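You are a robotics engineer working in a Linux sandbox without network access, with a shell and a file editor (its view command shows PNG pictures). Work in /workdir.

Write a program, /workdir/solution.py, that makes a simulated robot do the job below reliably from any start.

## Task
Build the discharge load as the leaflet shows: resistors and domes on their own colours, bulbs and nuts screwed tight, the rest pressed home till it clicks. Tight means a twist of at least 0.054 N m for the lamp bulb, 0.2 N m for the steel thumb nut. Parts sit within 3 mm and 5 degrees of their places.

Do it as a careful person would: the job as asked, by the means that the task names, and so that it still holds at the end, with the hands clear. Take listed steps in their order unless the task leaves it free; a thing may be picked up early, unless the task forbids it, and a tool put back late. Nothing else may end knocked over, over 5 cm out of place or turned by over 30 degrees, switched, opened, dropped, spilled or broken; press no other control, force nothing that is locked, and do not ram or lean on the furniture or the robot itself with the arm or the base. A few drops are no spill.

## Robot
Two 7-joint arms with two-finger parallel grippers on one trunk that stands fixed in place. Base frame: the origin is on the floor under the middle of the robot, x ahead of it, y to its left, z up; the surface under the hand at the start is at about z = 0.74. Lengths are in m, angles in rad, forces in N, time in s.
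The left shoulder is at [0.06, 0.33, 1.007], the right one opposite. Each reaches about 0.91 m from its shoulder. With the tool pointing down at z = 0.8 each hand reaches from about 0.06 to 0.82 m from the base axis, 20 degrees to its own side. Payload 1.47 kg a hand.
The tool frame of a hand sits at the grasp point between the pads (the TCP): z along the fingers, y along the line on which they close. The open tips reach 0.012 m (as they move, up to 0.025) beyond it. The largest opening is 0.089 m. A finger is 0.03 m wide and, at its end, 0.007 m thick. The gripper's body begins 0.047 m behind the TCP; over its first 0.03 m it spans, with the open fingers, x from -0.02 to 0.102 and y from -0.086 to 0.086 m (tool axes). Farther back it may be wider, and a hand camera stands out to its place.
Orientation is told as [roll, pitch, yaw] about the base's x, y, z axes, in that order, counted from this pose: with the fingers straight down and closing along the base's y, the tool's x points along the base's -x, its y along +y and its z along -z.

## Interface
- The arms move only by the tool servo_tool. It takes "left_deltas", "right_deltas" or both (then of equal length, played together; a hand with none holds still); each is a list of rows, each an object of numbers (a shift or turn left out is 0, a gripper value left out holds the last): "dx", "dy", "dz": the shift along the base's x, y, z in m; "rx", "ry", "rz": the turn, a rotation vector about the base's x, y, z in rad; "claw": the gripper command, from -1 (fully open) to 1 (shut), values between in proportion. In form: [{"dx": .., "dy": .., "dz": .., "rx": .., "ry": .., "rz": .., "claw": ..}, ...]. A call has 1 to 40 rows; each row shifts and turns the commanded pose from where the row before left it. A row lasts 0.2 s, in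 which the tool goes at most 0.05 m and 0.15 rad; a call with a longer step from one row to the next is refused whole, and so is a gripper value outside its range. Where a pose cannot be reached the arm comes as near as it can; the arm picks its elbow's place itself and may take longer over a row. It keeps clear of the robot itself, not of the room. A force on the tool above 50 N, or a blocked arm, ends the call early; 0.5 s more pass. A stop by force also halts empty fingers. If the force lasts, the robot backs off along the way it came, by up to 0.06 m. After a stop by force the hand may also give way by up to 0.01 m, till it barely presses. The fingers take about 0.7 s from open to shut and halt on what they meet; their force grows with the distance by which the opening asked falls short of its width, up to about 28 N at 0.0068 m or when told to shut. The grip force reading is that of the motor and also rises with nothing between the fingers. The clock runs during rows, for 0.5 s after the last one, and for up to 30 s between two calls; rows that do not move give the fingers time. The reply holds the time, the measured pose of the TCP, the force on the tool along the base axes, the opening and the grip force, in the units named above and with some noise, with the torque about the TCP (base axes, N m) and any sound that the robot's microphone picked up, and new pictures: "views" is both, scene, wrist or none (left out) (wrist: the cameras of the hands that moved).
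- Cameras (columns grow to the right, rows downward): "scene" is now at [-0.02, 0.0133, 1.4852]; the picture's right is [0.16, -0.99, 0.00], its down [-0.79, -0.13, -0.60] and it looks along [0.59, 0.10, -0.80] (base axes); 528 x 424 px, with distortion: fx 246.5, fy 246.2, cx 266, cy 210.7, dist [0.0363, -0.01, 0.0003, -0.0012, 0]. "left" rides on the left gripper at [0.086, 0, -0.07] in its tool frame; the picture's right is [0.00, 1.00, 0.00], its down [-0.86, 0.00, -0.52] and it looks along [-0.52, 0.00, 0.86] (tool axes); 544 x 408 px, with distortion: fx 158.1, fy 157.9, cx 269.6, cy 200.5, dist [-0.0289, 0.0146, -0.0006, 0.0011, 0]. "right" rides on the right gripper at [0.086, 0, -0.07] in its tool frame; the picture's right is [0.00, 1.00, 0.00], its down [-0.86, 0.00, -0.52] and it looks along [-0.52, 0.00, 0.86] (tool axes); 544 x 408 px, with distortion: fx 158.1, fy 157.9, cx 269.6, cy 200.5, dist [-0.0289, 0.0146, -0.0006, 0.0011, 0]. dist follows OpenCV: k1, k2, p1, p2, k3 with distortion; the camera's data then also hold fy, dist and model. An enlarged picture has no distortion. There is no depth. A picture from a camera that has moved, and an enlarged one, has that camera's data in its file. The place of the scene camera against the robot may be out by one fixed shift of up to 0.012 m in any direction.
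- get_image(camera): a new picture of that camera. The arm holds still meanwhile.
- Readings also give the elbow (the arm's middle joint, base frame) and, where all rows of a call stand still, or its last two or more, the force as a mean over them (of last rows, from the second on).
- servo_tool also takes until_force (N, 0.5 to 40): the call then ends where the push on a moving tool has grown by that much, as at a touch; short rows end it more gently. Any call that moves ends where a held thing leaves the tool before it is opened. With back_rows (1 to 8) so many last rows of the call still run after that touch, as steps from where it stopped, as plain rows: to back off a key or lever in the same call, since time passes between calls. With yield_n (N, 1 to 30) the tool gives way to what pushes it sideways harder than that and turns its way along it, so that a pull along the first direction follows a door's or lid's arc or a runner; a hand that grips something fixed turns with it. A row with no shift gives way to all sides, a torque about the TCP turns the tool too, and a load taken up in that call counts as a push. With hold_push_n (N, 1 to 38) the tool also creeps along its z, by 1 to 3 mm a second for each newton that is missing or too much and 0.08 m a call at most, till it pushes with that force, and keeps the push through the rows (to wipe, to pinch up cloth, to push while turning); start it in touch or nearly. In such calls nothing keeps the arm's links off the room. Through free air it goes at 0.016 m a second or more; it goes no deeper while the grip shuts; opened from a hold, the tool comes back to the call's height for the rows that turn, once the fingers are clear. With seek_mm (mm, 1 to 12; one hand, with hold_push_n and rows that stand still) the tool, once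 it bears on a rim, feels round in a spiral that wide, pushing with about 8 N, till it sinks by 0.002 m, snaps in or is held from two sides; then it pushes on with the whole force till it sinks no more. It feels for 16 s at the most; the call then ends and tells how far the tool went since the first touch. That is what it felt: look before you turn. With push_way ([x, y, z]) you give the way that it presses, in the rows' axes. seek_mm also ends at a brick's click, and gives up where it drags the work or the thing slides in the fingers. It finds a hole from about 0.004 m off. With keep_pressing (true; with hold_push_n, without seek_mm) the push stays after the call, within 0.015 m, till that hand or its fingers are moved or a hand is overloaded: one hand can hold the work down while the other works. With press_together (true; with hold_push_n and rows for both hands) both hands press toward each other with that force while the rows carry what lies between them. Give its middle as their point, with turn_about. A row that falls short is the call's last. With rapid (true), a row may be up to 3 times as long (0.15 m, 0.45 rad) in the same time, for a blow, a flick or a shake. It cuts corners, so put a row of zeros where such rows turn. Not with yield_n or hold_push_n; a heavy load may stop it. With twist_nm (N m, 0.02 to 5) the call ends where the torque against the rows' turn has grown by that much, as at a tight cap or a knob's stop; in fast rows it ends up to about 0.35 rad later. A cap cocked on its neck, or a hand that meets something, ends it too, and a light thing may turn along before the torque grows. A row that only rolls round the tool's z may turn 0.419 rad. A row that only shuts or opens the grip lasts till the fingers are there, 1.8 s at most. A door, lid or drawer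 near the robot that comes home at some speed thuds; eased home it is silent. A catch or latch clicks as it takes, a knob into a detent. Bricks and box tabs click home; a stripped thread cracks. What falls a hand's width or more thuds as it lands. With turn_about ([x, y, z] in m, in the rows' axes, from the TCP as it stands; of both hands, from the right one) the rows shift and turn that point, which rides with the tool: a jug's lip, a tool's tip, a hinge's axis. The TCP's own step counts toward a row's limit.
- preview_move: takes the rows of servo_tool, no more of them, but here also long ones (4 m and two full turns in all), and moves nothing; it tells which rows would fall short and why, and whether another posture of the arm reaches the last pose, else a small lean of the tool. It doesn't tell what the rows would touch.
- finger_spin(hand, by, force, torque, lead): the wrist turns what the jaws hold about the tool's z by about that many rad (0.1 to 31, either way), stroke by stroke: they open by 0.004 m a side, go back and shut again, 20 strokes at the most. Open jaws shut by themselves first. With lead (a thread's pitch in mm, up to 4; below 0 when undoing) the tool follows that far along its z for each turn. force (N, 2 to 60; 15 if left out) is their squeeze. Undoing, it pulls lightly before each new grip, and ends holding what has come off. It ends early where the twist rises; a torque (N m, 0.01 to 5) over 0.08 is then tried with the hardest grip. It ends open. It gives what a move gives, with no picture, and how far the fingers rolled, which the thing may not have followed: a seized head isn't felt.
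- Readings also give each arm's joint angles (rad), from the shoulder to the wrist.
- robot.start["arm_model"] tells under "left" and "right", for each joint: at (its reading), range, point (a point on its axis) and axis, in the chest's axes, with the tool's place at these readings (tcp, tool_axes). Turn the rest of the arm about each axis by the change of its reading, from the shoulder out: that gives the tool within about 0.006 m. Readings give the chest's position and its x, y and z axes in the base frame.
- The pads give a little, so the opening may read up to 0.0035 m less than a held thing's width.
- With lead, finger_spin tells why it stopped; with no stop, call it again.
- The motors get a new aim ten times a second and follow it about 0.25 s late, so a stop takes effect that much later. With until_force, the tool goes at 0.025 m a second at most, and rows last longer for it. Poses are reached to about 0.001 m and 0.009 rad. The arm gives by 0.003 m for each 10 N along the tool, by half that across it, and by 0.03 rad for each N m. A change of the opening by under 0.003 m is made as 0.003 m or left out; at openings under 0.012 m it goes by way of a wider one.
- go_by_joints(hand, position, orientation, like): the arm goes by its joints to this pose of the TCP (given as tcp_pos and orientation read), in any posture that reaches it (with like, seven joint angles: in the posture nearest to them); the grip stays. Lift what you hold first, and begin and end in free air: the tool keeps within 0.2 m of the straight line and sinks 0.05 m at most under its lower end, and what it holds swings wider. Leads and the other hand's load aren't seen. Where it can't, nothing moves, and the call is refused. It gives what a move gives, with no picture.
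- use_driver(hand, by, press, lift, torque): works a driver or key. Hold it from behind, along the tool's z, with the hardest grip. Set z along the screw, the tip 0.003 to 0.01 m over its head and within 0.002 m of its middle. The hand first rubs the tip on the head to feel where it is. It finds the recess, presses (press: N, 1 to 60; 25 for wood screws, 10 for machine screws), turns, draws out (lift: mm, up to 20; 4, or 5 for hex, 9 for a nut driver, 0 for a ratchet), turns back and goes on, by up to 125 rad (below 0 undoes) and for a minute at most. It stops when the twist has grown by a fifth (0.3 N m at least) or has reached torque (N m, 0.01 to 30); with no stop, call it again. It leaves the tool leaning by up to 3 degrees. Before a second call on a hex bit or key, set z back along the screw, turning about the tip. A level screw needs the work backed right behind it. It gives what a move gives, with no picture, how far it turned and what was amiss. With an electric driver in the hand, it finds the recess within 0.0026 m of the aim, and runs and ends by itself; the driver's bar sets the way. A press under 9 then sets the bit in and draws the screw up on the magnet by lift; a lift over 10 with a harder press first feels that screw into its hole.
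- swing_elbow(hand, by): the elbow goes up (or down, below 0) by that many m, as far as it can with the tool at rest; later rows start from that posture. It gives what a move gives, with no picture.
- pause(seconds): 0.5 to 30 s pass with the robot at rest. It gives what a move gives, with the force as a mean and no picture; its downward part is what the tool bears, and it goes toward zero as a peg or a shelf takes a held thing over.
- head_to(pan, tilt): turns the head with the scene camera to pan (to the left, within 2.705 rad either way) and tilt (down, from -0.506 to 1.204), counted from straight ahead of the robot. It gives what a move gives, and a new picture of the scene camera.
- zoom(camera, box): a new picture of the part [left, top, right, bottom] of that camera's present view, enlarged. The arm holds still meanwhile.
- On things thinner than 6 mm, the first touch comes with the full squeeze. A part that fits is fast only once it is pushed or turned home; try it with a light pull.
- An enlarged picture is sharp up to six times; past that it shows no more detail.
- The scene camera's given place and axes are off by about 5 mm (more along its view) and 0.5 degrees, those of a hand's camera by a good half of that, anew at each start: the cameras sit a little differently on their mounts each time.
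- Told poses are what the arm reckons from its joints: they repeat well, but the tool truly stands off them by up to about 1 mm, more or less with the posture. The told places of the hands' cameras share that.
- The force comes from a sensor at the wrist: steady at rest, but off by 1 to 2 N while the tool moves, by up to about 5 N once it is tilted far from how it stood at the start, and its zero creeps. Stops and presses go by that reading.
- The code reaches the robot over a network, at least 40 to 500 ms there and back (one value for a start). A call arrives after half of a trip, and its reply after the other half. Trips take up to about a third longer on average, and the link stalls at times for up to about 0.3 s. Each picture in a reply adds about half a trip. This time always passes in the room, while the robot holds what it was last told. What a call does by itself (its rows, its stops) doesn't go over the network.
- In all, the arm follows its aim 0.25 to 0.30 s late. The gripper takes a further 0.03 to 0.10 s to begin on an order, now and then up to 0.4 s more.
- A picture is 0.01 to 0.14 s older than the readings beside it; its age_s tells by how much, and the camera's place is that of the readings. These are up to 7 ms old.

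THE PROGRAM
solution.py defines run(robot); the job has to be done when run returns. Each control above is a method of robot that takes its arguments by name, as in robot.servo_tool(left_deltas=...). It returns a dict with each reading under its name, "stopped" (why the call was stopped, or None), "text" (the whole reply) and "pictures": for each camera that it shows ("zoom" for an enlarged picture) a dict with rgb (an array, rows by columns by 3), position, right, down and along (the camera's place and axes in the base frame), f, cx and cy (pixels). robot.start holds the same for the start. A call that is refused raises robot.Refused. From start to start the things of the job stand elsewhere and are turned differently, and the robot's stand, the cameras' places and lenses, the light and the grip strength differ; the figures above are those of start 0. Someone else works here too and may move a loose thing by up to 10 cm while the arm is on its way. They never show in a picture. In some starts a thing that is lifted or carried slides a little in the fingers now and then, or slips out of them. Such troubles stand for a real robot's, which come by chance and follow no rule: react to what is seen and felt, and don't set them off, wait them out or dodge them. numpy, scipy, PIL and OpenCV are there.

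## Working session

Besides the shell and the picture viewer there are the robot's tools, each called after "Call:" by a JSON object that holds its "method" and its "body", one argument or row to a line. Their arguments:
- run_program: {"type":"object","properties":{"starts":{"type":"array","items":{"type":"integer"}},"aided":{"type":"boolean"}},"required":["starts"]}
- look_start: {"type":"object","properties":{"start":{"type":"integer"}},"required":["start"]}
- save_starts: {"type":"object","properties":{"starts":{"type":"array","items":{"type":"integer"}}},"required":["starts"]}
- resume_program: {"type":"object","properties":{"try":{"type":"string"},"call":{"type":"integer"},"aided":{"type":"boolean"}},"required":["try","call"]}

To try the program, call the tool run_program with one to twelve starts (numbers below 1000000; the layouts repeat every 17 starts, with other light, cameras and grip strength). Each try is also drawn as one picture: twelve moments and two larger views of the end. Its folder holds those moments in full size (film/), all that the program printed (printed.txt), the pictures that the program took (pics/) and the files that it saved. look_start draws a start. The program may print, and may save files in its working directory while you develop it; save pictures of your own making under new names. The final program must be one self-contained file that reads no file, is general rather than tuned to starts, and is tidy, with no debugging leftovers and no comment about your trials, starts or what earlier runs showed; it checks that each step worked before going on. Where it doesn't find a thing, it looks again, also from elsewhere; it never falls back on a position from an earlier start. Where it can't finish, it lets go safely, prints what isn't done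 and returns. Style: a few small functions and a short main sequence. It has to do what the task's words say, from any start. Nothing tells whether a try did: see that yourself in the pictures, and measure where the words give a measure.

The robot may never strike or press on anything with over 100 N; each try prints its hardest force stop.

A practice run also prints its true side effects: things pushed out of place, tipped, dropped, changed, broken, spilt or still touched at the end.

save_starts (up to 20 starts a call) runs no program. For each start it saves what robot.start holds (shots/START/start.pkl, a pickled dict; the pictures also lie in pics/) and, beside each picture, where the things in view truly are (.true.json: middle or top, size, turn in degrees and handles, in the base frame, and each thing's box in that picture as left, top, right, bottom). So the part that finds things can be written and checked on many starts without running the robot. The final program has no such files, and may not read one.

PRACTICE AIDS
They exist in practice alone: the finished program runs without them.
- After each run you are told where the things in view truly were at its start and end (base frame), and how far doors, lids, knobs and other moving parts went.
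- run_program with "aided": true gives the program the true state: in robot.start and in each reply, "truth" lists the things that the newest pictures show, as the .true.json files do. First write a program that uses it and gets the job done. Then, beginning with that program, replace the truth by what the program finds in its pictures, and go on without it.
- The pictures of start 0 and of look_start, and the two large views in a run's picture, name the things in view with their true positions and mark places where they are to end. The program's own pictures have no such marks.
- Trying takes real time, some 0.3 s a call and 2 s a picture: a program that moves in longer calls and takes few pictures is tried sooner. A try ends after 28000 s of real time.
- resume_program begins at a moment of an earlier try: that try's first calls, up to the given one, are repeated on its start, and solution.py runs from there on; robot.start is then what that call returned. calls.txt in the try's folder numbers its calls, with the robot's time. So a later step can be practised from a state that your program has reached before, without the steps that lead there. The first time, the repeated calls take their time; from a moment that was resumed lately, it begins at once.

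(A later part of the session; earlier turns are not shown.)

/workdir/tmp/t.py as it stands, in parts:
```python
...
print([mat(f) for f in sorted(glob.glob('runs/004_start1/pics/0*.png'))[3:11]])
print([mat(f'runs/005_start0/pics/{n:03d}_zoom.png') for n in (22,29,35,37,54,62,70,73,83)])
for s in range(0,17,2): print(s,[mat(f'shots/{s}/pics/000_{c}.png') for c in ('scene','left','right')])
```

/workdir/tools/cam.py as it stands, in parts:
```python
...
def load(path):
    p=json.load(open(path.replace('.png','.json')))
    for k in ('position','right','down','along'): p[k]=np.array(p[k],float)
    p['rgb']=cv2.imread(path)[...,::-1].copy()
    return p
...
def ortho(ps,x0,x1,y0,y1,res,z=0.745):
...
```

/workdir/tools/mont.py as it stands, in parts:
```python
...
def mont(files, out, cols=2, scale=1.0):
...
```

```bash
cd /workdir; cat src/*.py
```

```text
import functools
import itertools

import cv2
import numpy as np
from scipy.spatial import ConvexHull
from scipy.spatial.transform import Rotation

MM = 0.001
DEG = np.pi / 180
TABLE = 0.74
X, Y, Z = np.eye(3)
DOWN = np.diag([-1.0, 1.0, -1.0, 1.0])


# ---------------------------------------------------------------- poses (4 x 4 matrices)

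def shift(x=0.0, y=0.0, z=0.0):
    pose = np.eye(4)
    pose[:3, 3] = x, y, z
    return pose


def turn(vector):
    pose = np.eye(4)
    pose[:3, :3] = cv2.Rodrigues(np.asarray(vector, float))[0]
    return pose


def inverse(pose):
    return np.linalg.inv(pose)


def apply(pose, points):
    return np.asarray(points) @ pose[:3, :3].T + pose[:3, 3]


def unit(vectors):
    return vectors / (np.linalg.norm(vectors, axis=-1, keepdims=True) + 1e-12)


def turn_between(first, second):
    return Rotation.from_matrix(second[:3, :3] @ first[:3, :3].T).as_rotvec()


def angle(first, second):
    return np.arccos(np.clip(unit(first) @ unit(second), -1, 1))


def wrap(radians):
    return (radians + np.pi) % (2 * np.pi) - np.pi


# ---------------------------------------------------------------- arm kinematics

class Arm:
    """Joint angles for poses, and where the links are. The link sizes come from the robot's own arm model."""

    def __init__(self, model, chest):
        self.axes, self.points = unit(np.array(model["axis"])), np.array(model["point"]) + chest
        self.tool = shift(*(model["tcp"] + chest))
        self.tool[:3, :3] = Rotation.from_matrix(np.transpose(model["tool_axes"])).as_matrix()
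        self.limits = np.array(model["range"])
        upright = self.frames(-np.array([model["at"]]))[0]
        self.axes = np.round([frame[:3, :3] @ axis for frame, axis in zip(upright, self.axes)])
        self.points = np.array([apply(frame, point) for frame, point in zip(upright, self.points)])
        self.tool = upright[6] @ self.tool
        self.shoulder = self.points[1]

    def frames(self, postures):
        """How each link has moved from the posture with all joints at zero."""
        moved, frames = np.eye(4), []
        for axis, point, angles in zip(self.axes, self.points, np.transpose(postures)):
            joint = np.tile(np.eye(4), (len(angles), 1, 1))
            joint[:, :3, :3] = Rotation.from_rotvec(np.outer(angles, axis)).as_matrix()
            joint[:, :3, 3] = point - joint[:, :3, :3] @ point
            moved = moved @ joint
            frames.append(moved)
        return np.stack(frames, 1)

    def postures(self, pose, margin=0.06):
        """The postures that reach a pose, found in closed form for a sweep of the last joint."""
        last = np.arange(self.limits[6, 0] + margin, self.limits[6, 1] - margin, 0.03)
        hand = pose @ inverse(self.tool) @ self.frames(np.outer(-last, np.eye(7)[6]))[:, 6]
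        reach = hand[:, :3, :3] @ self.points[5] + hand[:, :3, 3] - self.shoulder
        upper, lower = self.points[3] - self.shoulder, self.points[5] - self.points[3]
        with np.errstate(invalid="ignore"):
            bend = np.arccos((np.sum(reach ** 2, 1) - upper @ upper - lower @ lower)
                             / (2 * np.linalg.norm(upper) * np.linalg.norm(lower)))
            elbow = bend + np.arctan2(upper[0], upper[2]) - np.arctan2(lower[0], lower[2])
            slope = np.arctan2(upper[0] + lower[0] * np.cos(elbow) + lower[2] * np.sin(elbow),
                               upper[2] - lower[0] * np.sin(elbow) + lower[2] * np.cos(elbow))
            line, pitch_axis, lean = unit(reach), hand[:, :3, 1], (elbow - slope)[:, None]
            along = np.sum(line * pitch_axis, 1, keepdims=True)
            across = unit(pitch_axis - along * line)
            share = -along / np.sqrt(1 - along ** 2) / np.tan(lean)
            rest = np.sqrt(1 - share ** 2) * np.cross(across, line)
        found = []
        for inward in (share * across + rest, share * across - rest):
            hinge = np.cross(line, inward)
            forearm = line * np.cos(lean) + inward * np.sin(lean)
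            upper_arm = line * np.cos(slope)[:, None] - inward * np.sin(slope)[:, None]
            for side in (1, -1):
                swivel = side * unit(np.cross(Z, upper_arm))
                chain = [Y, Z, swivel, upper_arm, hinge, forearm, pitch_axis, hand[:, :3, 2]]
                angles = [np.arctan2(np.sum(np.cross(a, b) * axis, 1), np.sum(a * b, 1))
                          for a, axis, b in zip(chain, chain[1:], chain[2:])]
                found.append(np.column_stack([np.transpose(angles) * self.axes[:6].sum(1), last]))
        found = np.concatenate(found)
        return found[np.all((found >= self.limits[:, 0] + margin) & (found <= self.limits[:, 1] - margin), 1)]


# ---------------------------------------------------------------- shapes made of convex solids

def box(colour, size, heights, at=(0, 0), corner=0.0):
    """An upright box; sizes in mm."""
    sweep = np.linspace(0, np.pi / 2, 5 if corner else 1)
    arc = np.array(size) / 2 - corner + corner * np.column_stack([np.cos(sweep), np.sin(sweep)])
    return colour, np.array([(at[0] + sx * x, at[1] + sy * y, z)
                             for x, y in arc for sx in (-1, 1) for sy in (-1, 1) for z in heights])


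def lathe(colour, profile, at=(0, 0), sides=28):
    """An upright round solid from (radius, height) pairs in mm."""
    sweep = np.arange(sides) * 2 * np.pi / sides
    return colour, np.array([(at[0] + r * np.cos(a), at[1] + r * np.sin(a), z) for r, z in profile for a in sweep])


def rod(colour, radius, heights, at=(0, 0), sides=28):
    return lathe(colour, [(radius, z) for z in heights], at, sides)


def along_y(solid):
    return solid[0], solid[1][:, [0, 2, 1]]


def flat(height):
    """The heights of a mark or a hole drawn on a face."""
    return height - 0.02, height + 0.02


class Shape:
    """Coloured convex solids, with points sampled on their faces and edges. A later solid covers an earlier one."""

    def __init__(self, solids, step=1.5):
        self.colours = [colour for colour, _ in solids]
        self.hulls = [ConvexHull(points * MM) for _, points in solids]
        planes = [np.unique(hull.equations.round(7), axis=0) for hull in self.hulls]
        self.planes = np.concatenate(planes).astype(np.float32)
        self.firsts = np.cumsum([0] + [len(p) for p in planes[:-1]])
        self.corners = np.concatenate([hull.points for hull in self.hulls])
        self.radius = np.linalg.norm(self.corners, axis=1).max()
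        self.edges = self.exposed([self.edge_samples(hull, step * MM) for hull in self.hulls])
        self.faces = self.exposed([self.face_samples(hull, 1.5 * step * MM) for hull in self.hulls], covered=True)

    @staticmethod
    def edge_samples(hull, step):
        """Rows of point, direction and the normals of the two faces that meet there."""
        rows = []
        for face, (corners, others) in enumerate(zip(hull.simplices, hull.neighbors)):
            for k, other in enumerate(others):
                first, second = hull.equations[[face, other], :3]
                a, b = hull.points[np.delete(corners, k)]
                length = np.linalg.norm(b - a)
                if other > face and first @ second < 0.9999 and length > 0.3 * MM:
                    count = int(np.ceil(length / step))
                    rows += [[*(a + (b - a) * (i + 0.5) / count), *(b - a) / length, *first, *second]
                             for i in range(count)]
        return np.array(rows)

    @staticmethod
    def face_samples(hull, step):
        """Rows of point and normal, evenly spread."""
        a, b, c = hull.points[hull.simplices].transpose(1, 0, 2)
        areas = np.cumsum(np.linalg.norm(np.cross(b - a, c - a), axis=1)) / 2
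        face = np.searchsorted(areas, np.arange(0, areas[-1], step ** 2))
        u, v = np.sort(np.outer(np.arange(len(face)) + 1, [0.75488, 0.56984]) % 1).T[..., None]
        return np.hstack([a[face] * u + b[face] * (v - u) + c[face] * (1 - v), hull.equations[face, :3]])

    def exposed(self, samples, covered=False):
        """The samples that lie inside no other solid, each with the number of its solid in the last column."""
        kept = []
        for number, rows in enumerate(samples):
            depth = self.distances(rows[:, :3])
            hidden = (depth < -0.1 * MM).any(1) | (covered & (depth[:, number + 1:] < 0.05 * MM).any(1))
            kept.append(np.column_stack([rows, np.full(len(rows), number)])[~hidden])
        return np.concatenate(kept)

    def distances(self, points):
        """How far each point is outside each solid, at least; below zero inside."""
        beyond = np.float32(points) @ self.planes[:, :3].T + self.planes[:, 3]
        return np.maximum.reduceat(beyond, self.firsts, axis=1)

    def hides(self, points, eye):
        """Which points the shape hides from the eye."""
        beyond = np.float32(points) @ self.planes[:, :3].T + (self.planes[:, 3] + np.float32(0.1 * MM))
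        rate = np.float32(eye - points) @ self.planes[:, :3].T
        with np.errstate(divide="ignore", invalid="ignore"):
            crossing = -beyond / rate
        enters = np.maximum.reduceat(np.where(rate < 0, crossing, 0), self.firsts, axis=1)
        leaves = np.minimum.reduceat(np.where(rate >= 0, crossing, 1), self.firsts, axis=1)
        return (enters < leaves).any(1)

    def outline(self, eye):
        """The samples of the edges that show from the eye: silhouettes and sharp creases."""
        sight = eye - self.edges[:, :3]
        first, second = (np.sum(self.edges[:, k:k + 3] * sight, 1) > 0 for k in (6, 9))
        sharp = np.sum(self.edges[:, 6:9] * self.edges[:, 9:12], 1) < 0.3
        edges = self.edges[(first != second) | (first & sharp)]
        return edges[~self.hides(edges[:, :3], eye)]

    def surface(self, eye):
        """The samples of the faces that show from the eye, thinned out where they are seen at a slant."""
        facing = np.sum(self.faces[:, 3:6] * unit(eye - self.faces[:, :3]), 1)
        faces = self.faces[facing > 0.1 + 0.9 * (np.arange(len(facing)) * 0.618 % 1)]
        return faces[~self.hides(faces[:, :3], eye)]


# ---------------------------------------------------------------- the hand's shape, in mm along the tool's axes

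WIDEST = 0.089


def tip_reach(width):
    """How far the finger tips are beyond the TCP; the fingers swing on links 55 mm long."""
    return np.sqrt(0.055 ** 2 - (width / 2 - 0.009) ** 2) - 0.030


def slab(*sections):
    """A solid through rectangles, each given as (x from, x to, y from, y to, z)."""
    return "black", np.array([(x, y, z) for *xs, y0, y1, z in sections for x in xs for y in (y0, y1)], float)


def finger_solids(width, side):
    y, z = side * width / MM / 2, tip_reach(width) / MM
    return [slab((-15, 15, y, y + side * 7, z), (-15, 15, y, y + side * 7, z - 40)),
            slab((-15, 15, y + side * 5, y + side * 12, z - 12), (-15, 15, y + side * 5, y + side * 12, z - 40)),
            slab((-15, 15, y + side * 5, y + side * 17, z - 41), (-15, 15, side * 13, side * 27, -72)),
            slab((-8, 8, y + side * 8, y + side * 14, z - 38), (-8, 8, y + side * 14, y + side * 33, z - 57),
                 (-8, 8, side * 30, y + side * 44, z - 73), (-8, 8, side * 30, side * 50, -95))]


def hand_solids(width):
    return [*finger_solids(width, -1), *finger_solids(width, 1),
            slab((-20, 20, -46, 46, -47), (-32, 32, -52, 52, -95), (-38, 38, -44, 44, -150)),
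            slab((-60, -30, -17, 17, -88), (-60, -30, -17, 17, -126)),
            slab((30, 42, -6, 6, -130), (84, 96, -6, 6, -86)),
            slab((95, 99, -14, 14, -63), (74, 112, -14, 14, -77), (74, 112, -14, 14, -88), (86, 90, -14, 14, -102)),
            rod("white", 40, (-185, -150), sides=12)]


@functools.cache
def hand_shape(millimetres):
    return Shape(hand_solids(millimetres * MM), step=4)


# ---------------------------------------------------------------- the kit, in mm; each part stands as it is fitted

PAIR = (-1, 1)
CORNERS = list(itertools.product(PAIR, PAIR))


def cartridge(colour, radius, length, cap):
    body = rod(colour, radius - 0.2, (cap - length / 2, length / 2 - cap))
    caps = [rod("steel", radius, (s * (length / 2 - cap), s * length / 2)) for s in PAIR]
    return Shape([along_y(solid) for solid in (body, *caps)])


def dome(colour):
    return Shape([lathe(colour, [(18.4, -29), (17.9, 26.6), (14.5, 29)]), rod("shade", 16.2, flat(-29))])


def clips(colour, at, span, gap, stop, heights):
    """The two clips and end stops that hold a cartridge."""
    foot, floor, top, stop_top = heights
    x, y = at
    return [*[box(colour, (1.4, 8), (foot, top), (x + s * (gap / 2 + 0.7), y + t * span / 2)) for s, t in CORNERS],
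            *[box(colour, (gap, 8), (foot, floor), (x, y + s * span / 2)) for s in PAIR],
            *[box(colour, (8, 1.4), (foot, stop_top), (x, y + s * stop)) for s in PAIR]]


def relay_socket(colour, heights, x, y):
    return [box(colour, (32, 34), heights, (x, y)), *[box(None, (2, 24), flat(heights[1]), (x + s * 8, y)) for s in PAIR]]


def plug_socket(colour, heights, x, y):
    return [box(colour, (16, 38), heights, (x, y), 3),
            *[rod(None, 2.25, flat(heights[1]), (x, y + s * 9.5), 12) for s in PAIR]]


def lamp_socket(colour, at):
    return [rod(colour, 20, (22, 28), at), rod("white", 15, (28, 36.4), at), rod("white", 10.9, (36.4, 43.2), at),
            rod(None, 7.3, flat(43.2), at)]


BOARD = Shape([
    box("grey", (149, 369), (0, 22)),
    *[box("steel", (22, 23), (0, 3), (s * 85.5, t * 150)) for s, t in CORNERS],
    *[rod("steel", 4.5, (3, 5.5), (s * 86, t * 150), 12) for s, t in CORNERS],
    *[box(colour, (19, 12), (6, 16), (84, y)) for colour, y in (("red", 40), ("black", 10))],
    *[box(colour, (22, 52), flat(22), (x, 85.1)) for colour, x in (("green", 34), ("brown", 0), ("blue", -34))],
    *[solid for x in (34, 0, -34) for solid in clips("brass", (x, 85.1), 88, 21, 52.2, (22, 29.8, 41, 38.7))],
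    *[rod("steel", 7, (22, 67), (0, y), 6) for y in (13, 157.2)],
    *[rod("steel", 3, (67, 86), (0, y), 12) for y in (13, 157.2)],
    *lamp_socket("red", (44, -42)), *lamp_socket("green", (44, -98)), *relay_socket("white", (22, 35), 44, -156),
    *plug_socket("black", (22, 39.2), -12, -150), *plug_socket("black", (22, 39.2), -50, -150),
    box("black", (51, 60), (22, 29), (-34, -62)),
    *[solid for x in (-19, -49) for solid in clips("brass", (x, -62), 39, 17, 27.6, (29, 33, 42, 36.5))],
], step=2.5)
SMALL_RACK = Shape([
    box("wood", (124, 124), (0, 7.6)),
    *[solid for x in (-42, 0, 42) for solid in clips("wood", (x, 0), 92, 19.5, 52.2, (7.6, 12, 22, 22))],
], step=2.5)
LARGE_RACK = Shape([
    box("wood", (136, 210), (0, 7.6)),
    *[solid for x in (-25, 25) for solid in clips("wood", (x, 68.5), 42, 15.6, 28.3, (7.6, 12, 20, 19))],
    *[solid for x in (-31, 31) for solid in (rod("wood", 12, (7.6, 20.5), (x, 0)), rod(None, 7.3, flat(20.5), (x, 0)))],
    *relay_socket("wood", (7.6, 20.5), 44, -68.3),
    *plug_socket("wood", (7.6, 24.5), -6, -68.3), *plug_socket("wood", (7.6, 24.5), -48, -68.3),
], step=2.5)
STAND = Shape([box("wood", (72, 110), (0, 5)), *[box("wood", (72, 7.5), (5, 16), (0, s * 46)) for s in PAIR],
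               *[box("wood", (18, 7.5), (16, 22), (s * 27, t * 46)) for s, t in CORNERS]], step=2.5)
LEAFLET = Shape([("white", np.array([(x, s * 215, z) for x, z in ((0, 0), (152, 264), (165, 0)) for s in PAIR]))], step=6)
BULB = Shape([lathe("steel", [(3, -25), (6.4, -22.7), (6.4, -7.7)]),
              lathe("white", [(6.5, -7.7), (11, 0.6), (11, 18.5), (8.6, 23.5), (3.2, 26)])], step=1.2)
PLUG = Shape([box("yellow", (12.4, 31.6), (-3.8, 19.8)),
              *[rod("steel", 1.9, (-19.8, -3.8), (0, s * 9.5), 12) for s in PAIR]], step=1.2)
RELAY = Shape([box("black", (27.7, 27.7), (-8.5, 20.4)),
               *[box("brass", (0.8, 4.6), (-20.4, -8.5), (s * 8, t * 8)) for s, t in CORNERS]], step=1.2)
NUT = Shape([rod("steel", 12.3, (-6.5, 6.5)), rod("shade", 3.2, flat(6.5), sides=12)], step=1.2)
COVER = Shape([box("sky", (57.2, 66), (-16.2, 16.2))], step=2)
FAN = Shape([box("black", (60, 60), (-12.5, 12.5), corner=3), rod(None, 9.5, flat(12.5))], step=2)
GUARD = Shape([rod("white", 29.5, (-2, 8)), rod(None, 27, (-8, -2)), rod(None, 25, flat(8)), rod("white", 6, flat(8))])
BRIDGE = Shape([
    box("orange", (68, 68), (-5.5, -1.2)), *[box("orange", (30, 50), (-5.5, -1.2), (0, s * 59)) for s in PAIR],
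    rod(None, 26, flat(-1.2)), *[rod(None, 3.7, flat(-1.2), (0, s * 72), 12) for s in PAIR],
    *[box("orange", size, (-1.2, 5.3), (s * x, t * y)) for s, t in CORNERS
      for size, x, y in (((3.4, 11), 32.3, 24.6), ((11, 3.4), 24.6, 32.3))],
], step=2)


# ---------------------------------------------------------------- pictures and edge fitting

MAT_TINT = np.array([0.86, 1.0, 0.78])


class View:
    """An undistorted picture with the pose of its camera."""

    def __init__(self, picture, correction=np.eye(4), gain=1.0):
        self.told = shift(*picture["position"])
        self.told[:3, :3] = Rotation.from_matrix(
            np.column_stack([picture[axis] for axis in ("right", "down", "along")])).as_matrix()
        self.pose = self.told @ correction
        self.focal, self.centre = picture["f"], np.array([picture["cx"], picture["cy"]])
        self.rgb = cv2.GaussianBlur(np.float32(picture["rgb"] * gain), (0, 0), 0.8)
        self.size = np.array(self.rgb.shape[1::-1])
        red, green, blue = np.moveaxis(self.rgb / np.float32(MAT_TINT), 2, 0)
        self.tones = np.dstack([(red + green + blue) / 6, 1.5 * (red - green), blue - green])
        self.screens = []

    @property
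    def eye(self):
        return self.pose[:3, 3]

    def project(self, points):
        local = (points - self.eye) @ self.pose[:3, :3]
        return self.centre + self.focal * local[..., :2] / np.maximum(local[..., 2:], 1e-3)

    def on_level(self, pixels, height):
        """The points at this height that show at the pixels."""
        rays = (np.asarray(pixels) - self.centre) / self.focal @ self.pose[:3, :2].T + self.pose[:3, 2]
        return self.eye + rays * (height - self.eye[2]) / np.minimum(rays[..., 2:], -1e-3)

    def shows(self, points, own=None):
        """Which points lie in the picture and behind none of its screens (shapes with their poses)."""
        pixels = self.project(points)
        shown = np.all((pixels > 3) & (pixels < self.size - 4), axis=1)
        for shape, pose in self.screens:
            if shape is not own and shown.any():
                back = inverse(pose)
                shown[shown] = ~shape.hides(apply(back, points[shown]), apply(back, self.eye))
        return shown

    def outline(self, shape, pose):
        """The visible edge points in the shape's own frame, with the edges' normals in the picture."""
        edges = shape.outline(apply(inverse(pose), self.eye))
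        edges = edges[self.shows(apply(pose, edges[:, :3]), shape)]
        way = self.project(apply(pose, edges[:, :3] + edges[:, 3:6] * 1e-4)) - self.project(apply(pose, edges[:, :3]))
        return edges[:, :3], unit(way)[:, ::-1] * (1, -1)

    def find_edges(self, pixels, normals, reach):
        """How far along each normal the nearest clear edge is, and how clear it is (0 to 1)."""
        steps = np.arange(-np.ceil(reach) - 2, np.ceil(reach) + 3)
        line = pixels[:, None] + steps[:, None] * normals[:, None]
        aside = normals[:, None, ::-1] * (1, -1)
        before, tones, after = (sample(self.tones, line + k * aside) for k in (-1.5, 0, 1.5))
        tones = (before + tones + after) / 3
        across = np.linalg.norm(tones[:, 2:] - tones[:, :-2], axis=2) / 2
        lengthwise = np.linalg.norm(after - before, axis=2)[:, 2:-2] / 3
        low, middle, high = across[:, :-2], across[:, 1:-1], across[:, 2:]
        contrast = np.maximum(middle - 1.5 * lengthwise, 0) / (0.6 + 0.02 * tones[:, 2:-2, 0])
        clear = (middle >= low) * (middle > high) * contrast ** 2 / (1 + contrast ** 2)
        best = np.arange(len(pixels)), np.argmax(clear * contrast ** 0.3 / (1 + (steps[2:-2] / reach) ** 2), axis=1)
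        between = (high - low)[best] / np.maximum(2 * (2 * middle - low - high)[best], 1e-6)
        return steps[2:-2][best[1]] + np.clip(between, -0.5, 0.5), clear[best]


def sample(image, pixels):
    pixels = np.float32(pixels)
    return cv2.remap(image, pixels[..., 0], pixels[..., 1], cv2.INTER_LINEAR, borderMode=cv2.BORDER_REPLICATE)


def nudge(values):
    """The small motion given by three shifts and three turns."""
    return shift(*values[:3]) @ turn(values[3:6])


def fit_edges(sightings, spread, reaches=(4, 3, 2, 1.2, 0.8, 0.6)):
    """Find the values that lay outlines on the edges in the pictures.

    sightings(values) lists (view, shape, pose); spread is how far from zero each value may be; reaches is how far
    edges are sought in each round, in mm. Returns the values and the share of each outline that lies on an edge.
    """
    spread = np.asarray(spread, float)
    values = np.zeros(len(spread))
    for reach in reaches:
        varied = [sightings((values + 1e-3 * step) * spread) for step in np.eye(len(spread))]
        slopes, gaps, weights, shares = [np.zeros((0, len(spread)))], [[]], [[]], []
        for k, (view, shape, pose) in enumerate(sightings(values * spread)):
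            points, normals = view.outline(shape, pose)
            if len(points) < 8:
                shares.append(0.0)
                continue
            pixels = view.project(apply(pose, points))
            scale = view.focal * MM / np.linalg.norm(apply(pose, points.mean(0)) - view.eye)
            width = max(reach * scale, 2.0)
            gap, clear = view.find_edges(pixels, normals, width)
            moves = np.array([view.project(apply(other[k][2], points)) - pixels for other in varied])
            slopes.append(np.sum(moves * normals, 2).T * 1e3 / width)
            gaps.append(gap / width)
            weights.append(clear)
            shares.append(np.mean(clear * np.exp(-(gap / max(0.6 * scale, 1.2)) ** 2)))
        slopes, gaps, weights = np.concatenate(slopes), np.concatenate(gaps), np.concatenate(weights)
        change = np.zeros(len(spread))
        for tolerance in (0.8, 0.5, 0.35, 0.35):
            trust = weights / (1 + ((gaps - slopes @ change) / tolerance) ** 2) ** 2
            change = np.linalg.solve(slopes.T * trust @ slopes + np.eye(len(spread)), slopes.T @ (trust * gaps) - values)
        values = values + change
    return values * spread, np.array(shares)
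```

```bash
cd /workdir; cat exp/dev.py exp/e3.py tools/lib.py tools/mont.py tools/cam.py
```

```text
import pickle, time, traceback
LOG = []
def note(*a):
    with open('notes.txt', 'a') as f: print(f'[{len(LOG)}]', *a, file=f)
np.set_printoptions(precision=4, suppress=True, linewidth=200)
class Logged:
    def __init__(self, robot):
        self.r = robot; self.start = robot.start; self.Refused = robot.Refused
    def __getattr__(self, name):
        def call(**kw):
            t = time.time()
            try: r = getattr(self.r, name)(**kw)
            except self.Refused as e:
                note('REFUSED', name, str(e)[:300]); raise
            s = {k: v for k, v in r.items() if k != 'pictures'}
            s['pictures'] = {c: {k: v for k, v in p.items() if k != 'rgb'} for c, p in r.get('pictures', {}).items()}
            LOG.append((name, kw, s, time.time() - t))
            return r
        return call
def run(robot):
    t = time.time()
    try: main(Logged(robot))
    except Exception: note(traceback.format_exc()); print(traceback.format_exc()[-600:])
    finally:
        note('real time', time.time() - t, 'in calls', sum(l[3] for l in LOG))
        pickle.dump((robot.start, LOG), open('log.pkl', 'wb'))

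def main(robot):
    s = robot.start
    arms = {h: Arm(s['arm_model'][h], np.array(s['chest position'])) for h in ('left','right')}
    OUT = turn(Z*np.pi)@DOWN
    for h,pose in (('left', shift(0.3,0.33,1.25)@OUT),('right', shift(0.3,-0.4,1.25)@OUT)):
        Q = arms[h].postures(pose); q = Q[np.argmin((Q[:,[0,2,4]]**2*[0.3,1,0.3]).sum(1))]
        r = robot.go_by_joints(hand=h, position=list(pose[:3,3]), orientation=list(Rotation.from_matrix((pose@DOWN)[:3,:3]).as_euler('xyz')), like=list(q))
        if r['stopped']: print(r['stopped'])
    p=robot.head_to(pan=0,tilt=0.9)['pictures']['scene']
    w,h=0.53*p['f'],0.53*p['f']*424/528
    for j,cols in ((-0.13,(-1,0,1)),(0.22,(-1.4,-0.47,0.47,1.4))):
        for i in cols:
            u,v=p['cx']+i*0.5*p['f'],p['cy']+j*p['f']
            robot.zoom(camera='scene',box=[u-w/2,v-h/2,u+w/2,v+h/2])
import sys,glob,pickle,time
sys.path.insert(0,'/workdir/tools')
for f in sorted(glob.glob('/workdir/src/*.py')): exec(compile(open(f).read(),f,'exec'))
from cam import load
from mont import mont
np.set_printoptions(precision=2,suppress=True,linewidth=200)
def draw(view,items,k=2,crop=None):
    im=cv2.resize(np.clip(view.rgb,0,255).astype(np.uint8)[...,::-1],None,fx=k,fy=k,interpolation=cv2.INTER_CUBIC); allp=[]
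    for shape,pose in items:
        p,n=view.outline(shape,pose); uv=(view.project(apply(pose,p))+0.5)*k-0.5; allp.append(uv)
        for a in uv: cv2.circle(im,(int(a[0]*16),int(a[1]*16)),12,(255,0,255),-1,cv2.LINE_AA,4)
    if crop:
        a=np.concatenate(allp); c=(a.min(0)+a.max(0))/2 if len(a) else view.size*k/2
        im=cv2.getRectSubPix(im,crop,(float(round(c[0])),float(round(c[1]))))
    return im
def pv(run,n): return View(load(glob.glob(f'/workdir/runs/{run}/pics/{n:03d}_*.png')[0]))
def p6(T): return np.r_[T[:3,3]*1000,Rotation.from_matrix(T[:3,:3]).as_rotvec()/DEG]
import sys, os, cv2, numpy as np
def mont(files, out, cols=2, scale=1.0):
    if os.path.exists(out): os.remove(out)
    ims=[cv2.imread(f) if isinstance(f,str) else np.ascontiguousarray(f) for f in files]
    ims=[cv2.resize(i,None,fx=scale,fy=scale,interpolation=cv2.INTER_CUBIC if scale>1 else cv2.INTER_AREA) for i in ims]
    for f,i in zip(files,ims):
        if isinstance(f,str): cv2.putText(i,os.path.basename(f)[:-4],(3,12),0,0.42,(0,255,255),1)
    h=max(i.shape[0] for i in ims); w=max(i.shape[1] for i in ims)
    rows=(len(ims)+cols-1)//cols
    M=np.zeros((rows*h,cols*w,3),np.uint8)
    for k,i in enumerate(ims):
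        M[(k//cols)*h:(k//cols)*h+i.shape[0],(k%cols)*w:(k%cols)*w+i.shape[1]]=i
    cv2.imwrite(out,M)
if __name__=='__main__':
    mont(sys.argv[4:],sys.argv[1],int(sys.argv[2]),float(sys.argv[3]))
import json, cv2, numpy as np, glob
def load(path):
    p=json.load(open(path.replace('.png','.json')))
    for k in ('position','right','down','along'): p[k]=np.array(p[k],float)
    p['rgb']=cv2.imread(path)[...,::-1].copy()
    return p
def proj(p,X):
    d=np.asarray(X,float)-p['position']
    z=d@p['along']; x=d@p['right']/z; y=d@p['down']/z
    if 'dist' in p:
        k1,k2,p1,p2,k3=p['dist']; r=x*x+y*y; g=1+k1*r+k2*r*r
        x,y=x*g+2*p1*x*y+p2*(r+2*x*x), y*g+p1*(r+2*y*y)+2*p2*x*y
    return np.stack([p['cx']+p['f']*x,p['cy']+p.get('fy',p['f'])*y],-1)
def ray(p,uv):
    uv=np.asarray(uv,float).reshape(-1,1,2)
    K=np.array([[p['f'],0,p['cx']],[0,p.get('fy',p['f']),p['cy']],[0,0,1]])
    n=cv2.undistortPoints(uv,K,np.array(p.get('dist',[0]*5),float)).reshape(-1,2)
    return n[:,:1]*p['right']+n[:,1:]*p['down']+p['along']
def onz(p,uv,z):
    r=ray(p,uv); return p['position']+r*((z-p['position'][2])/r[:,2])[:,None]
def ortho(ps,x0,x1,y0,y1,res,z=0.745):
    X,Y=np.meshgrid(np.arange(x1,x0,-res),np.arange(y1,y0,-res),indexing='ij')
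    P=np.stack([X,Y,np.full_like(X,z)],-1); out=np.zeros(X.shape+(3,),np.uint8)
    for p in ps:
        uv=proj(p,P).astype(np.float32); h,w=p['rgb'].shape[:2]
        m=(uv[...,0]>1)&(uv[...,0]<w-2)&(uv[...,1]>1)&(uv[...,1]<h-2)
        out[m]=cv2.remap(p['rgb'],uv[...,0],uv[...,1],cv2.INTER_LINEAR)[m]
    return out
```

View /workdir/start0/pics/000_scene.png

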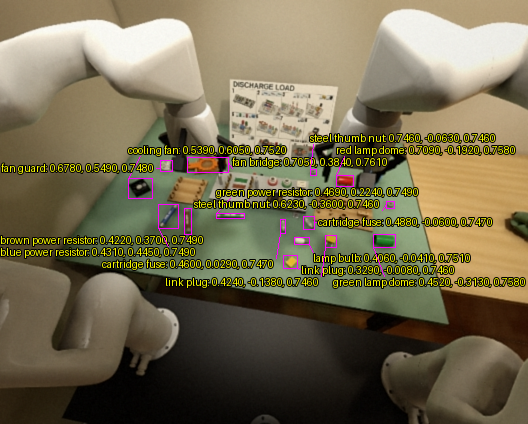

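```bash
cd /workdir; ls shots/0 shots/0/pics; python -c "
import json
t=json.load(open('shots/0/pics/000_scene.true.json'))
print(type(t))
for x in (t if isinstance(t,list) else t.get('things',t)): print(x)
"; ls runs/007_start26 runs/007_start26/pics; ls runs/006_start17/pics | head -80
```

```text
shots/0:
pics
start.pkl

shots/0/pics:
000_left.json
000_left.png
000_left.true.json
000_right.json
000_right.png
000_right.true.json
000_scene.json
000_scene.png
000_scene.true.json
<class 'dict'>
{'name': 'fan bridge', 'centre': [0.705, 0.384, 0.761], 'size': [0.168, 0.068, 0.011], 'yaw': -73.0, 'tilt': 0, 'foot_top_z': [0.756, 0.767], 'box': [187, 157, 228, 172]}
{'name': 'green power resistor', 'centre': [0.469, 0.224, 0.749], 'size': [0.1, 0.018, 0.018], 'yaw': 99.0, 'tilt': 0, 'foot_top_z': [0.74, 0.758], 'box': [216, 213, 244, 218]}
{'name': 'brown power resistor', 'centre': [0.422, 0.37, 0.749], 'size': [0.1, 0.018, 0.018], 'yaw': 23.0, 'tilt': 0, 'foot_top_z': [0.74, 0.758], 'box': [184, 208, 191, 234]}
{'name': 'blue power resistor', 'centre': [0.431, 0.445, 0.749], 'size': [0.1, 0.018, 0.018], 'yaw': 170.0, 'tilt': 0, 'foot_top_z': [0.74, 0.758], 'box': [158, 204, 178, 228]}
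{'name': 'cooling fan', 'centre': [0.539, 0.605, 0.752], 'size': [0.06, 0.06, 0.025], 'yaw': -41.0, 'tilt': 0, 'foot_top_z': [0.74, 0.765], 'box': [128, 178, 152, 198]}
{'name': 'fan guard', 'centre': [0.678, 0.549, 0.748], 'size': [0.059, 0.059, 0.016], 'yaw': 71.0, 'tilt': 0, 'foot_top_z': [0.74, 0.756], 'box': [160, 160, 172, 171]}
{'name': 'cartridge fuse', 'centre': [0.46, 0.029, 0.747], 'size': [0.051, 0.014, 0.014], 'yaw': -170.0, 'tilt': 0, 'foot_top_z': [0.74, 0.754], 'box': [280, 219, 285, 233]}
{'name': 'lamp bulb', 'centre': [0.406, -0.041, 0.751], 'size': [0.022, 0.022, 0.052], 'yaw': -87.0, 'tilt': 90, 'foot_top_z': [0.74, 0.762], 'box': [294, 237, 309, 244]}
{'name': 'red lamp dome', 'centre': [0.709, -0.192, 0.758], 'size': [0.037, 0.037, 0.058], 'yaw': -90.0, 'tilt': 90, 'foot_top_z': [0.74, 0.777], 'box': [336, 175, 353, 186]}
{'name': 'link plug', 'centre': [0.329, -0.008, 0.746], 'size': [0.032, 0.013, 0.04], 'yaw': -34.0, 'tilt': 90, 'foot_top_z': [0.74, 0.753], 'box': [283, 255, 297, 268]}
{'name': 'steel thumb nut', 'centre': [0.746, -0.063, 0.746], 'size': [0.025, 0.025, 0.013], 'yaw': -144.0, 'tilt': 0, 'foot_top_z': [0.74, 0.753], 'box': [310, 169, 316, 175]}
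{'name': 'cartridge fuse', 'centre': [0.488, -0.06, 0.747], 'size': [0.051, 0.014, 0.014], 'yaw': 38.0, 'tilt': 0, 'foot_top_z': [0.74, 0.754], 'box': [303, 216, 314, 229]}
{'name': 'lamp bulb', 'centre': [0.891, -0.185, 0.751], 'size': [0.022, 0.022, 0.052], 'yaw': -157.0, 'tilt': 90, 'foot_top_z': [0.74, 0.762]}
{'name': 'green lamp dome', 'centre': [0.452, -0.313, 0.758], 'size': [0.037, 0.037, 0.058], 'yaw': -88.0, 'tilt': 90, 'foot_top_z': [0.74, 0.777], 'box': [373, 234, 395, 247]}
{'name': 'link plug', 'centre': [0.424, -0.138, 0.746], 'size': [0.032, 0.013, 0.04], 'yaw': 75.0, 'tilt': 90, 'foot_top_z': [0.74, 0.753], 'box': [325, 235, 336, 247]}
{'name': 'steel thumb nut', 'centre': [0.623, -0.36, 0.746], 'size': [0.025, 0.025, 0.013], 'yaw': -1.0, 'tilt': 0, 'foot_top_z': [0.74, 0.753], 'box': [386, 201, 394, 208]}
runs/007_start26:
calls.txt
film
film.png
log.pkl
notes.txt
pics
printed.txt
solution.py

runs/007_start26/pics:
000_left.json
000_left.png
000_right.json
000_right.png
000_scene.json
000_scene.png
004_scene.json
004_scene.png
005_zoom.json
005_zoom.png
006_zoom.json
006_zoom.png
007_zoom.json
007_zoom.png
008_zoom.json
008_zoom.png
009_zoom.json
009_zoom.png
010_zoom.json
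010_zoom.png
011_zoom.json
011_zoom.png
000_left.json
000_left.png
000_right.json
000_right.png
000_scene.json
000_scene.png
007_scene.json
007_scene.png
008_zoom.json
008_zoom.png
009_zoom.json
009_zoom.png
010_zoom.json
010_zoom.png
011_zoom.json
011_zoom.png
012_zoom.json
012_zoom.png
013_zoom.json
013_zoom.png
017_zoom.json
017_zoom.png
021_zoom.json
021_zoom.png
024_zoom.json
024_zoom.png
028_zoom.json
028_zoom.png
032_zoom.json
032_zoom.png
036_zoom.json
036_zoom.png
039_zoom.json
039_zoom.png
043_zoom.json
043_zoom.png
047_zoom.json
047_zoom.png
051_zoom.json
051_zoom.png
055_zoom.json
055_zoom.png
056_zoom.json
056_zoom.png
057_zoom.json
057_zoom.png
061_zoom.json
061_zoom.png
065_zoom.json
065_zoom.png
068_zoom.json
068_zoom.png
081_zoom.json
081_zoom.png
084_zoom.json
084_zoom.png
088_zoom.json
088_zoom.png
091_zoom.json
091_zoom.png
096_zoom.json
096_zoom.png
099_zoom.json
099_zoom.png
103_zoom.json
103_zoom.png
106_zoom.json
106_zoom.png
110_zoom.json
110_zoom.png
113_zoom.json
113_zoom.png
117_zoom.json
117_zoom.png
128_zoom.json
128_zoom.png
129_zoom.json
129_zoom.png
133_zoom.json
133_zoom.png
```

```bash
cd /workdir; cat > tmp/o.py <<'E'
import sys; sys.path.insert(0,'tools')
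from cam import *
run=sys.argv[1]
ps=[load(f) for f in sorted(glob.glob(f'runs/{run}/pics/*_zoom.png'))]
print([ (p['f'],p['rgb'].shape) for p in ps][:2])
o=ortho(ps,0.25,1.0,-0.7,0.75,0.001)
cv2.imwrite('tmp/a.png',o[...,::-1])
E
python tmp/o.py 007_start27
```

```text
[(1003.4, (425, 528, 3)), (998.4, (425, 528, 3))]
```

View /workdir/tmp/a.png

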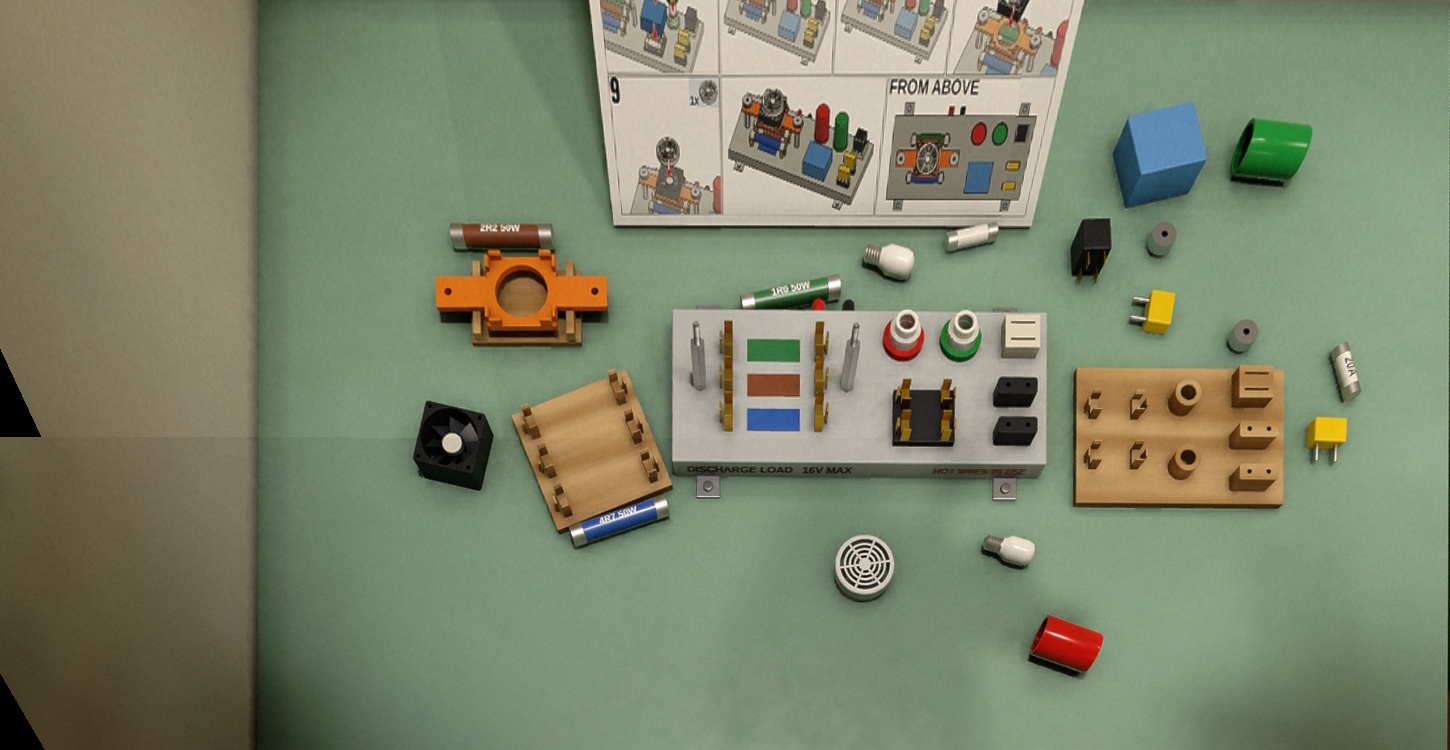

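```bash
cd /workdir; cat > tmp/m1.py <<'E'
exec(open('/workdir/tools/lib.py').read())
ims=[]
for run,ns in (('006_start17',[81,84,88,91,96,99,103,106,110,113,117,128]),):
    ims+=[glob.glob(f'/workdir/runs/{run}/pics/{n:03d}_*.png')[0] for n in ns]
mont(ims,'/workdir/tmp/a.png',4,0.7)
E
python tmp/m1.py; ls runs/005_start0/pics/*.png | tr '\n' ' ' | sed 's#runs/005_start0/pics/##g'; cat runs/007_start27/pics/005_zoom.json
```

```text
000_left.png 000_right.png 000_scene.png 004_scene.png 005_scene.png 006_scene.png 007_scene.png 008_scene.png 010_zoom.png 013_zoom.png 015_zoom.png 019_zoom.png 022_zoom.png 024_zoom.png 027_zoom.png 029_zoom.png 032_zoom.png 035_zoom.png 037_zoom.png 040_zoom.png 042_zoom.png 045_zoom.png 047_zoom.png 049_zoom.png 052_zoom.png 054_zoom.png 057_zoom.png 059_zoom.png 062_zoom.png 064_zoom.png 066_zoom.png 070_zoom.png 073_zoom.png 075_zoom.png 078_zoom.png 080_zoom.png 083_zoom.png 085_zoom.png 087_zoom.png 090_scene.png 092_zoom.png 094_zoom.png 095_zoom.png 099_zoom.png 101_zoom.png 102_zoom.png 106_zoom.png 108_zoom.png 109_zoom.png {"position": [-0.0168, -0.0001, 1.4878], "right": [-0.0011, -1.0, 0.0], "down": [-0.7837, 0.0009, -0.6211], "along": [0.6211, -0.0007, -0.7837], "f": 1003.4, "cx": 757.1, "cy": 342.0, "age_s": 0.03}
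```

View /workdir/tmp/a.png

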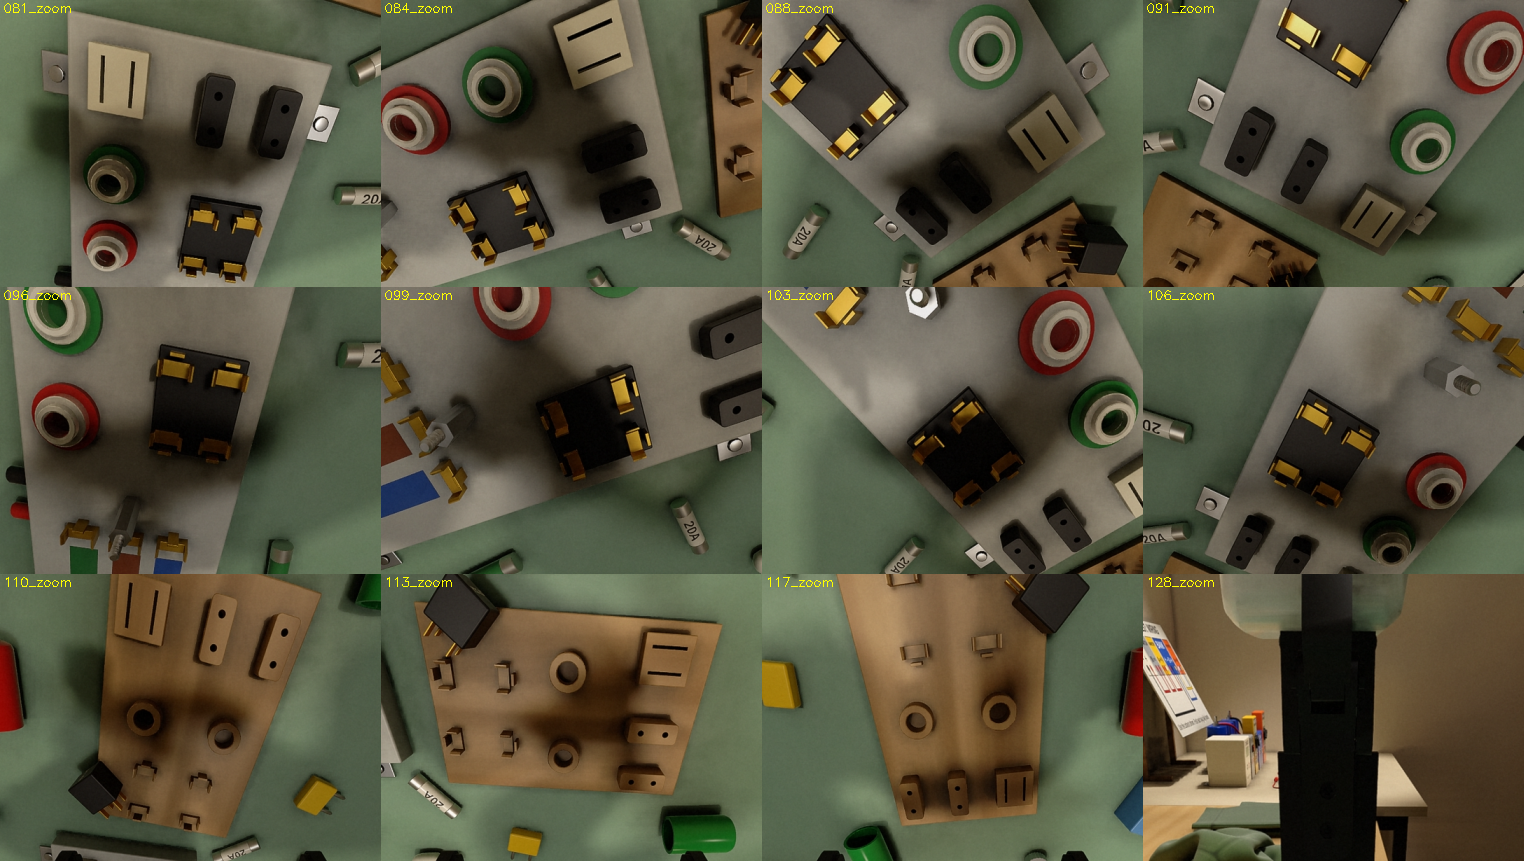

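```bash
cd /workdir; cat > tmp/m1.py <<'E'
exec(open('/workdir/tools/lib.py').read())
ims=[glob.glob(f'/workdir/runs/005_start0/pics/{n:03d}_*.png')[0] for n in (19,22,24,27,29,32,35,37,40,42,45,47,49,52,54,57,59,62,64,66,70,73,75,78,80,83,85,87)]
mont(ims,'/workdir/tmp/a.png',7,0.42)
E
python tmp/m1.py
```

```text
(no output)
```

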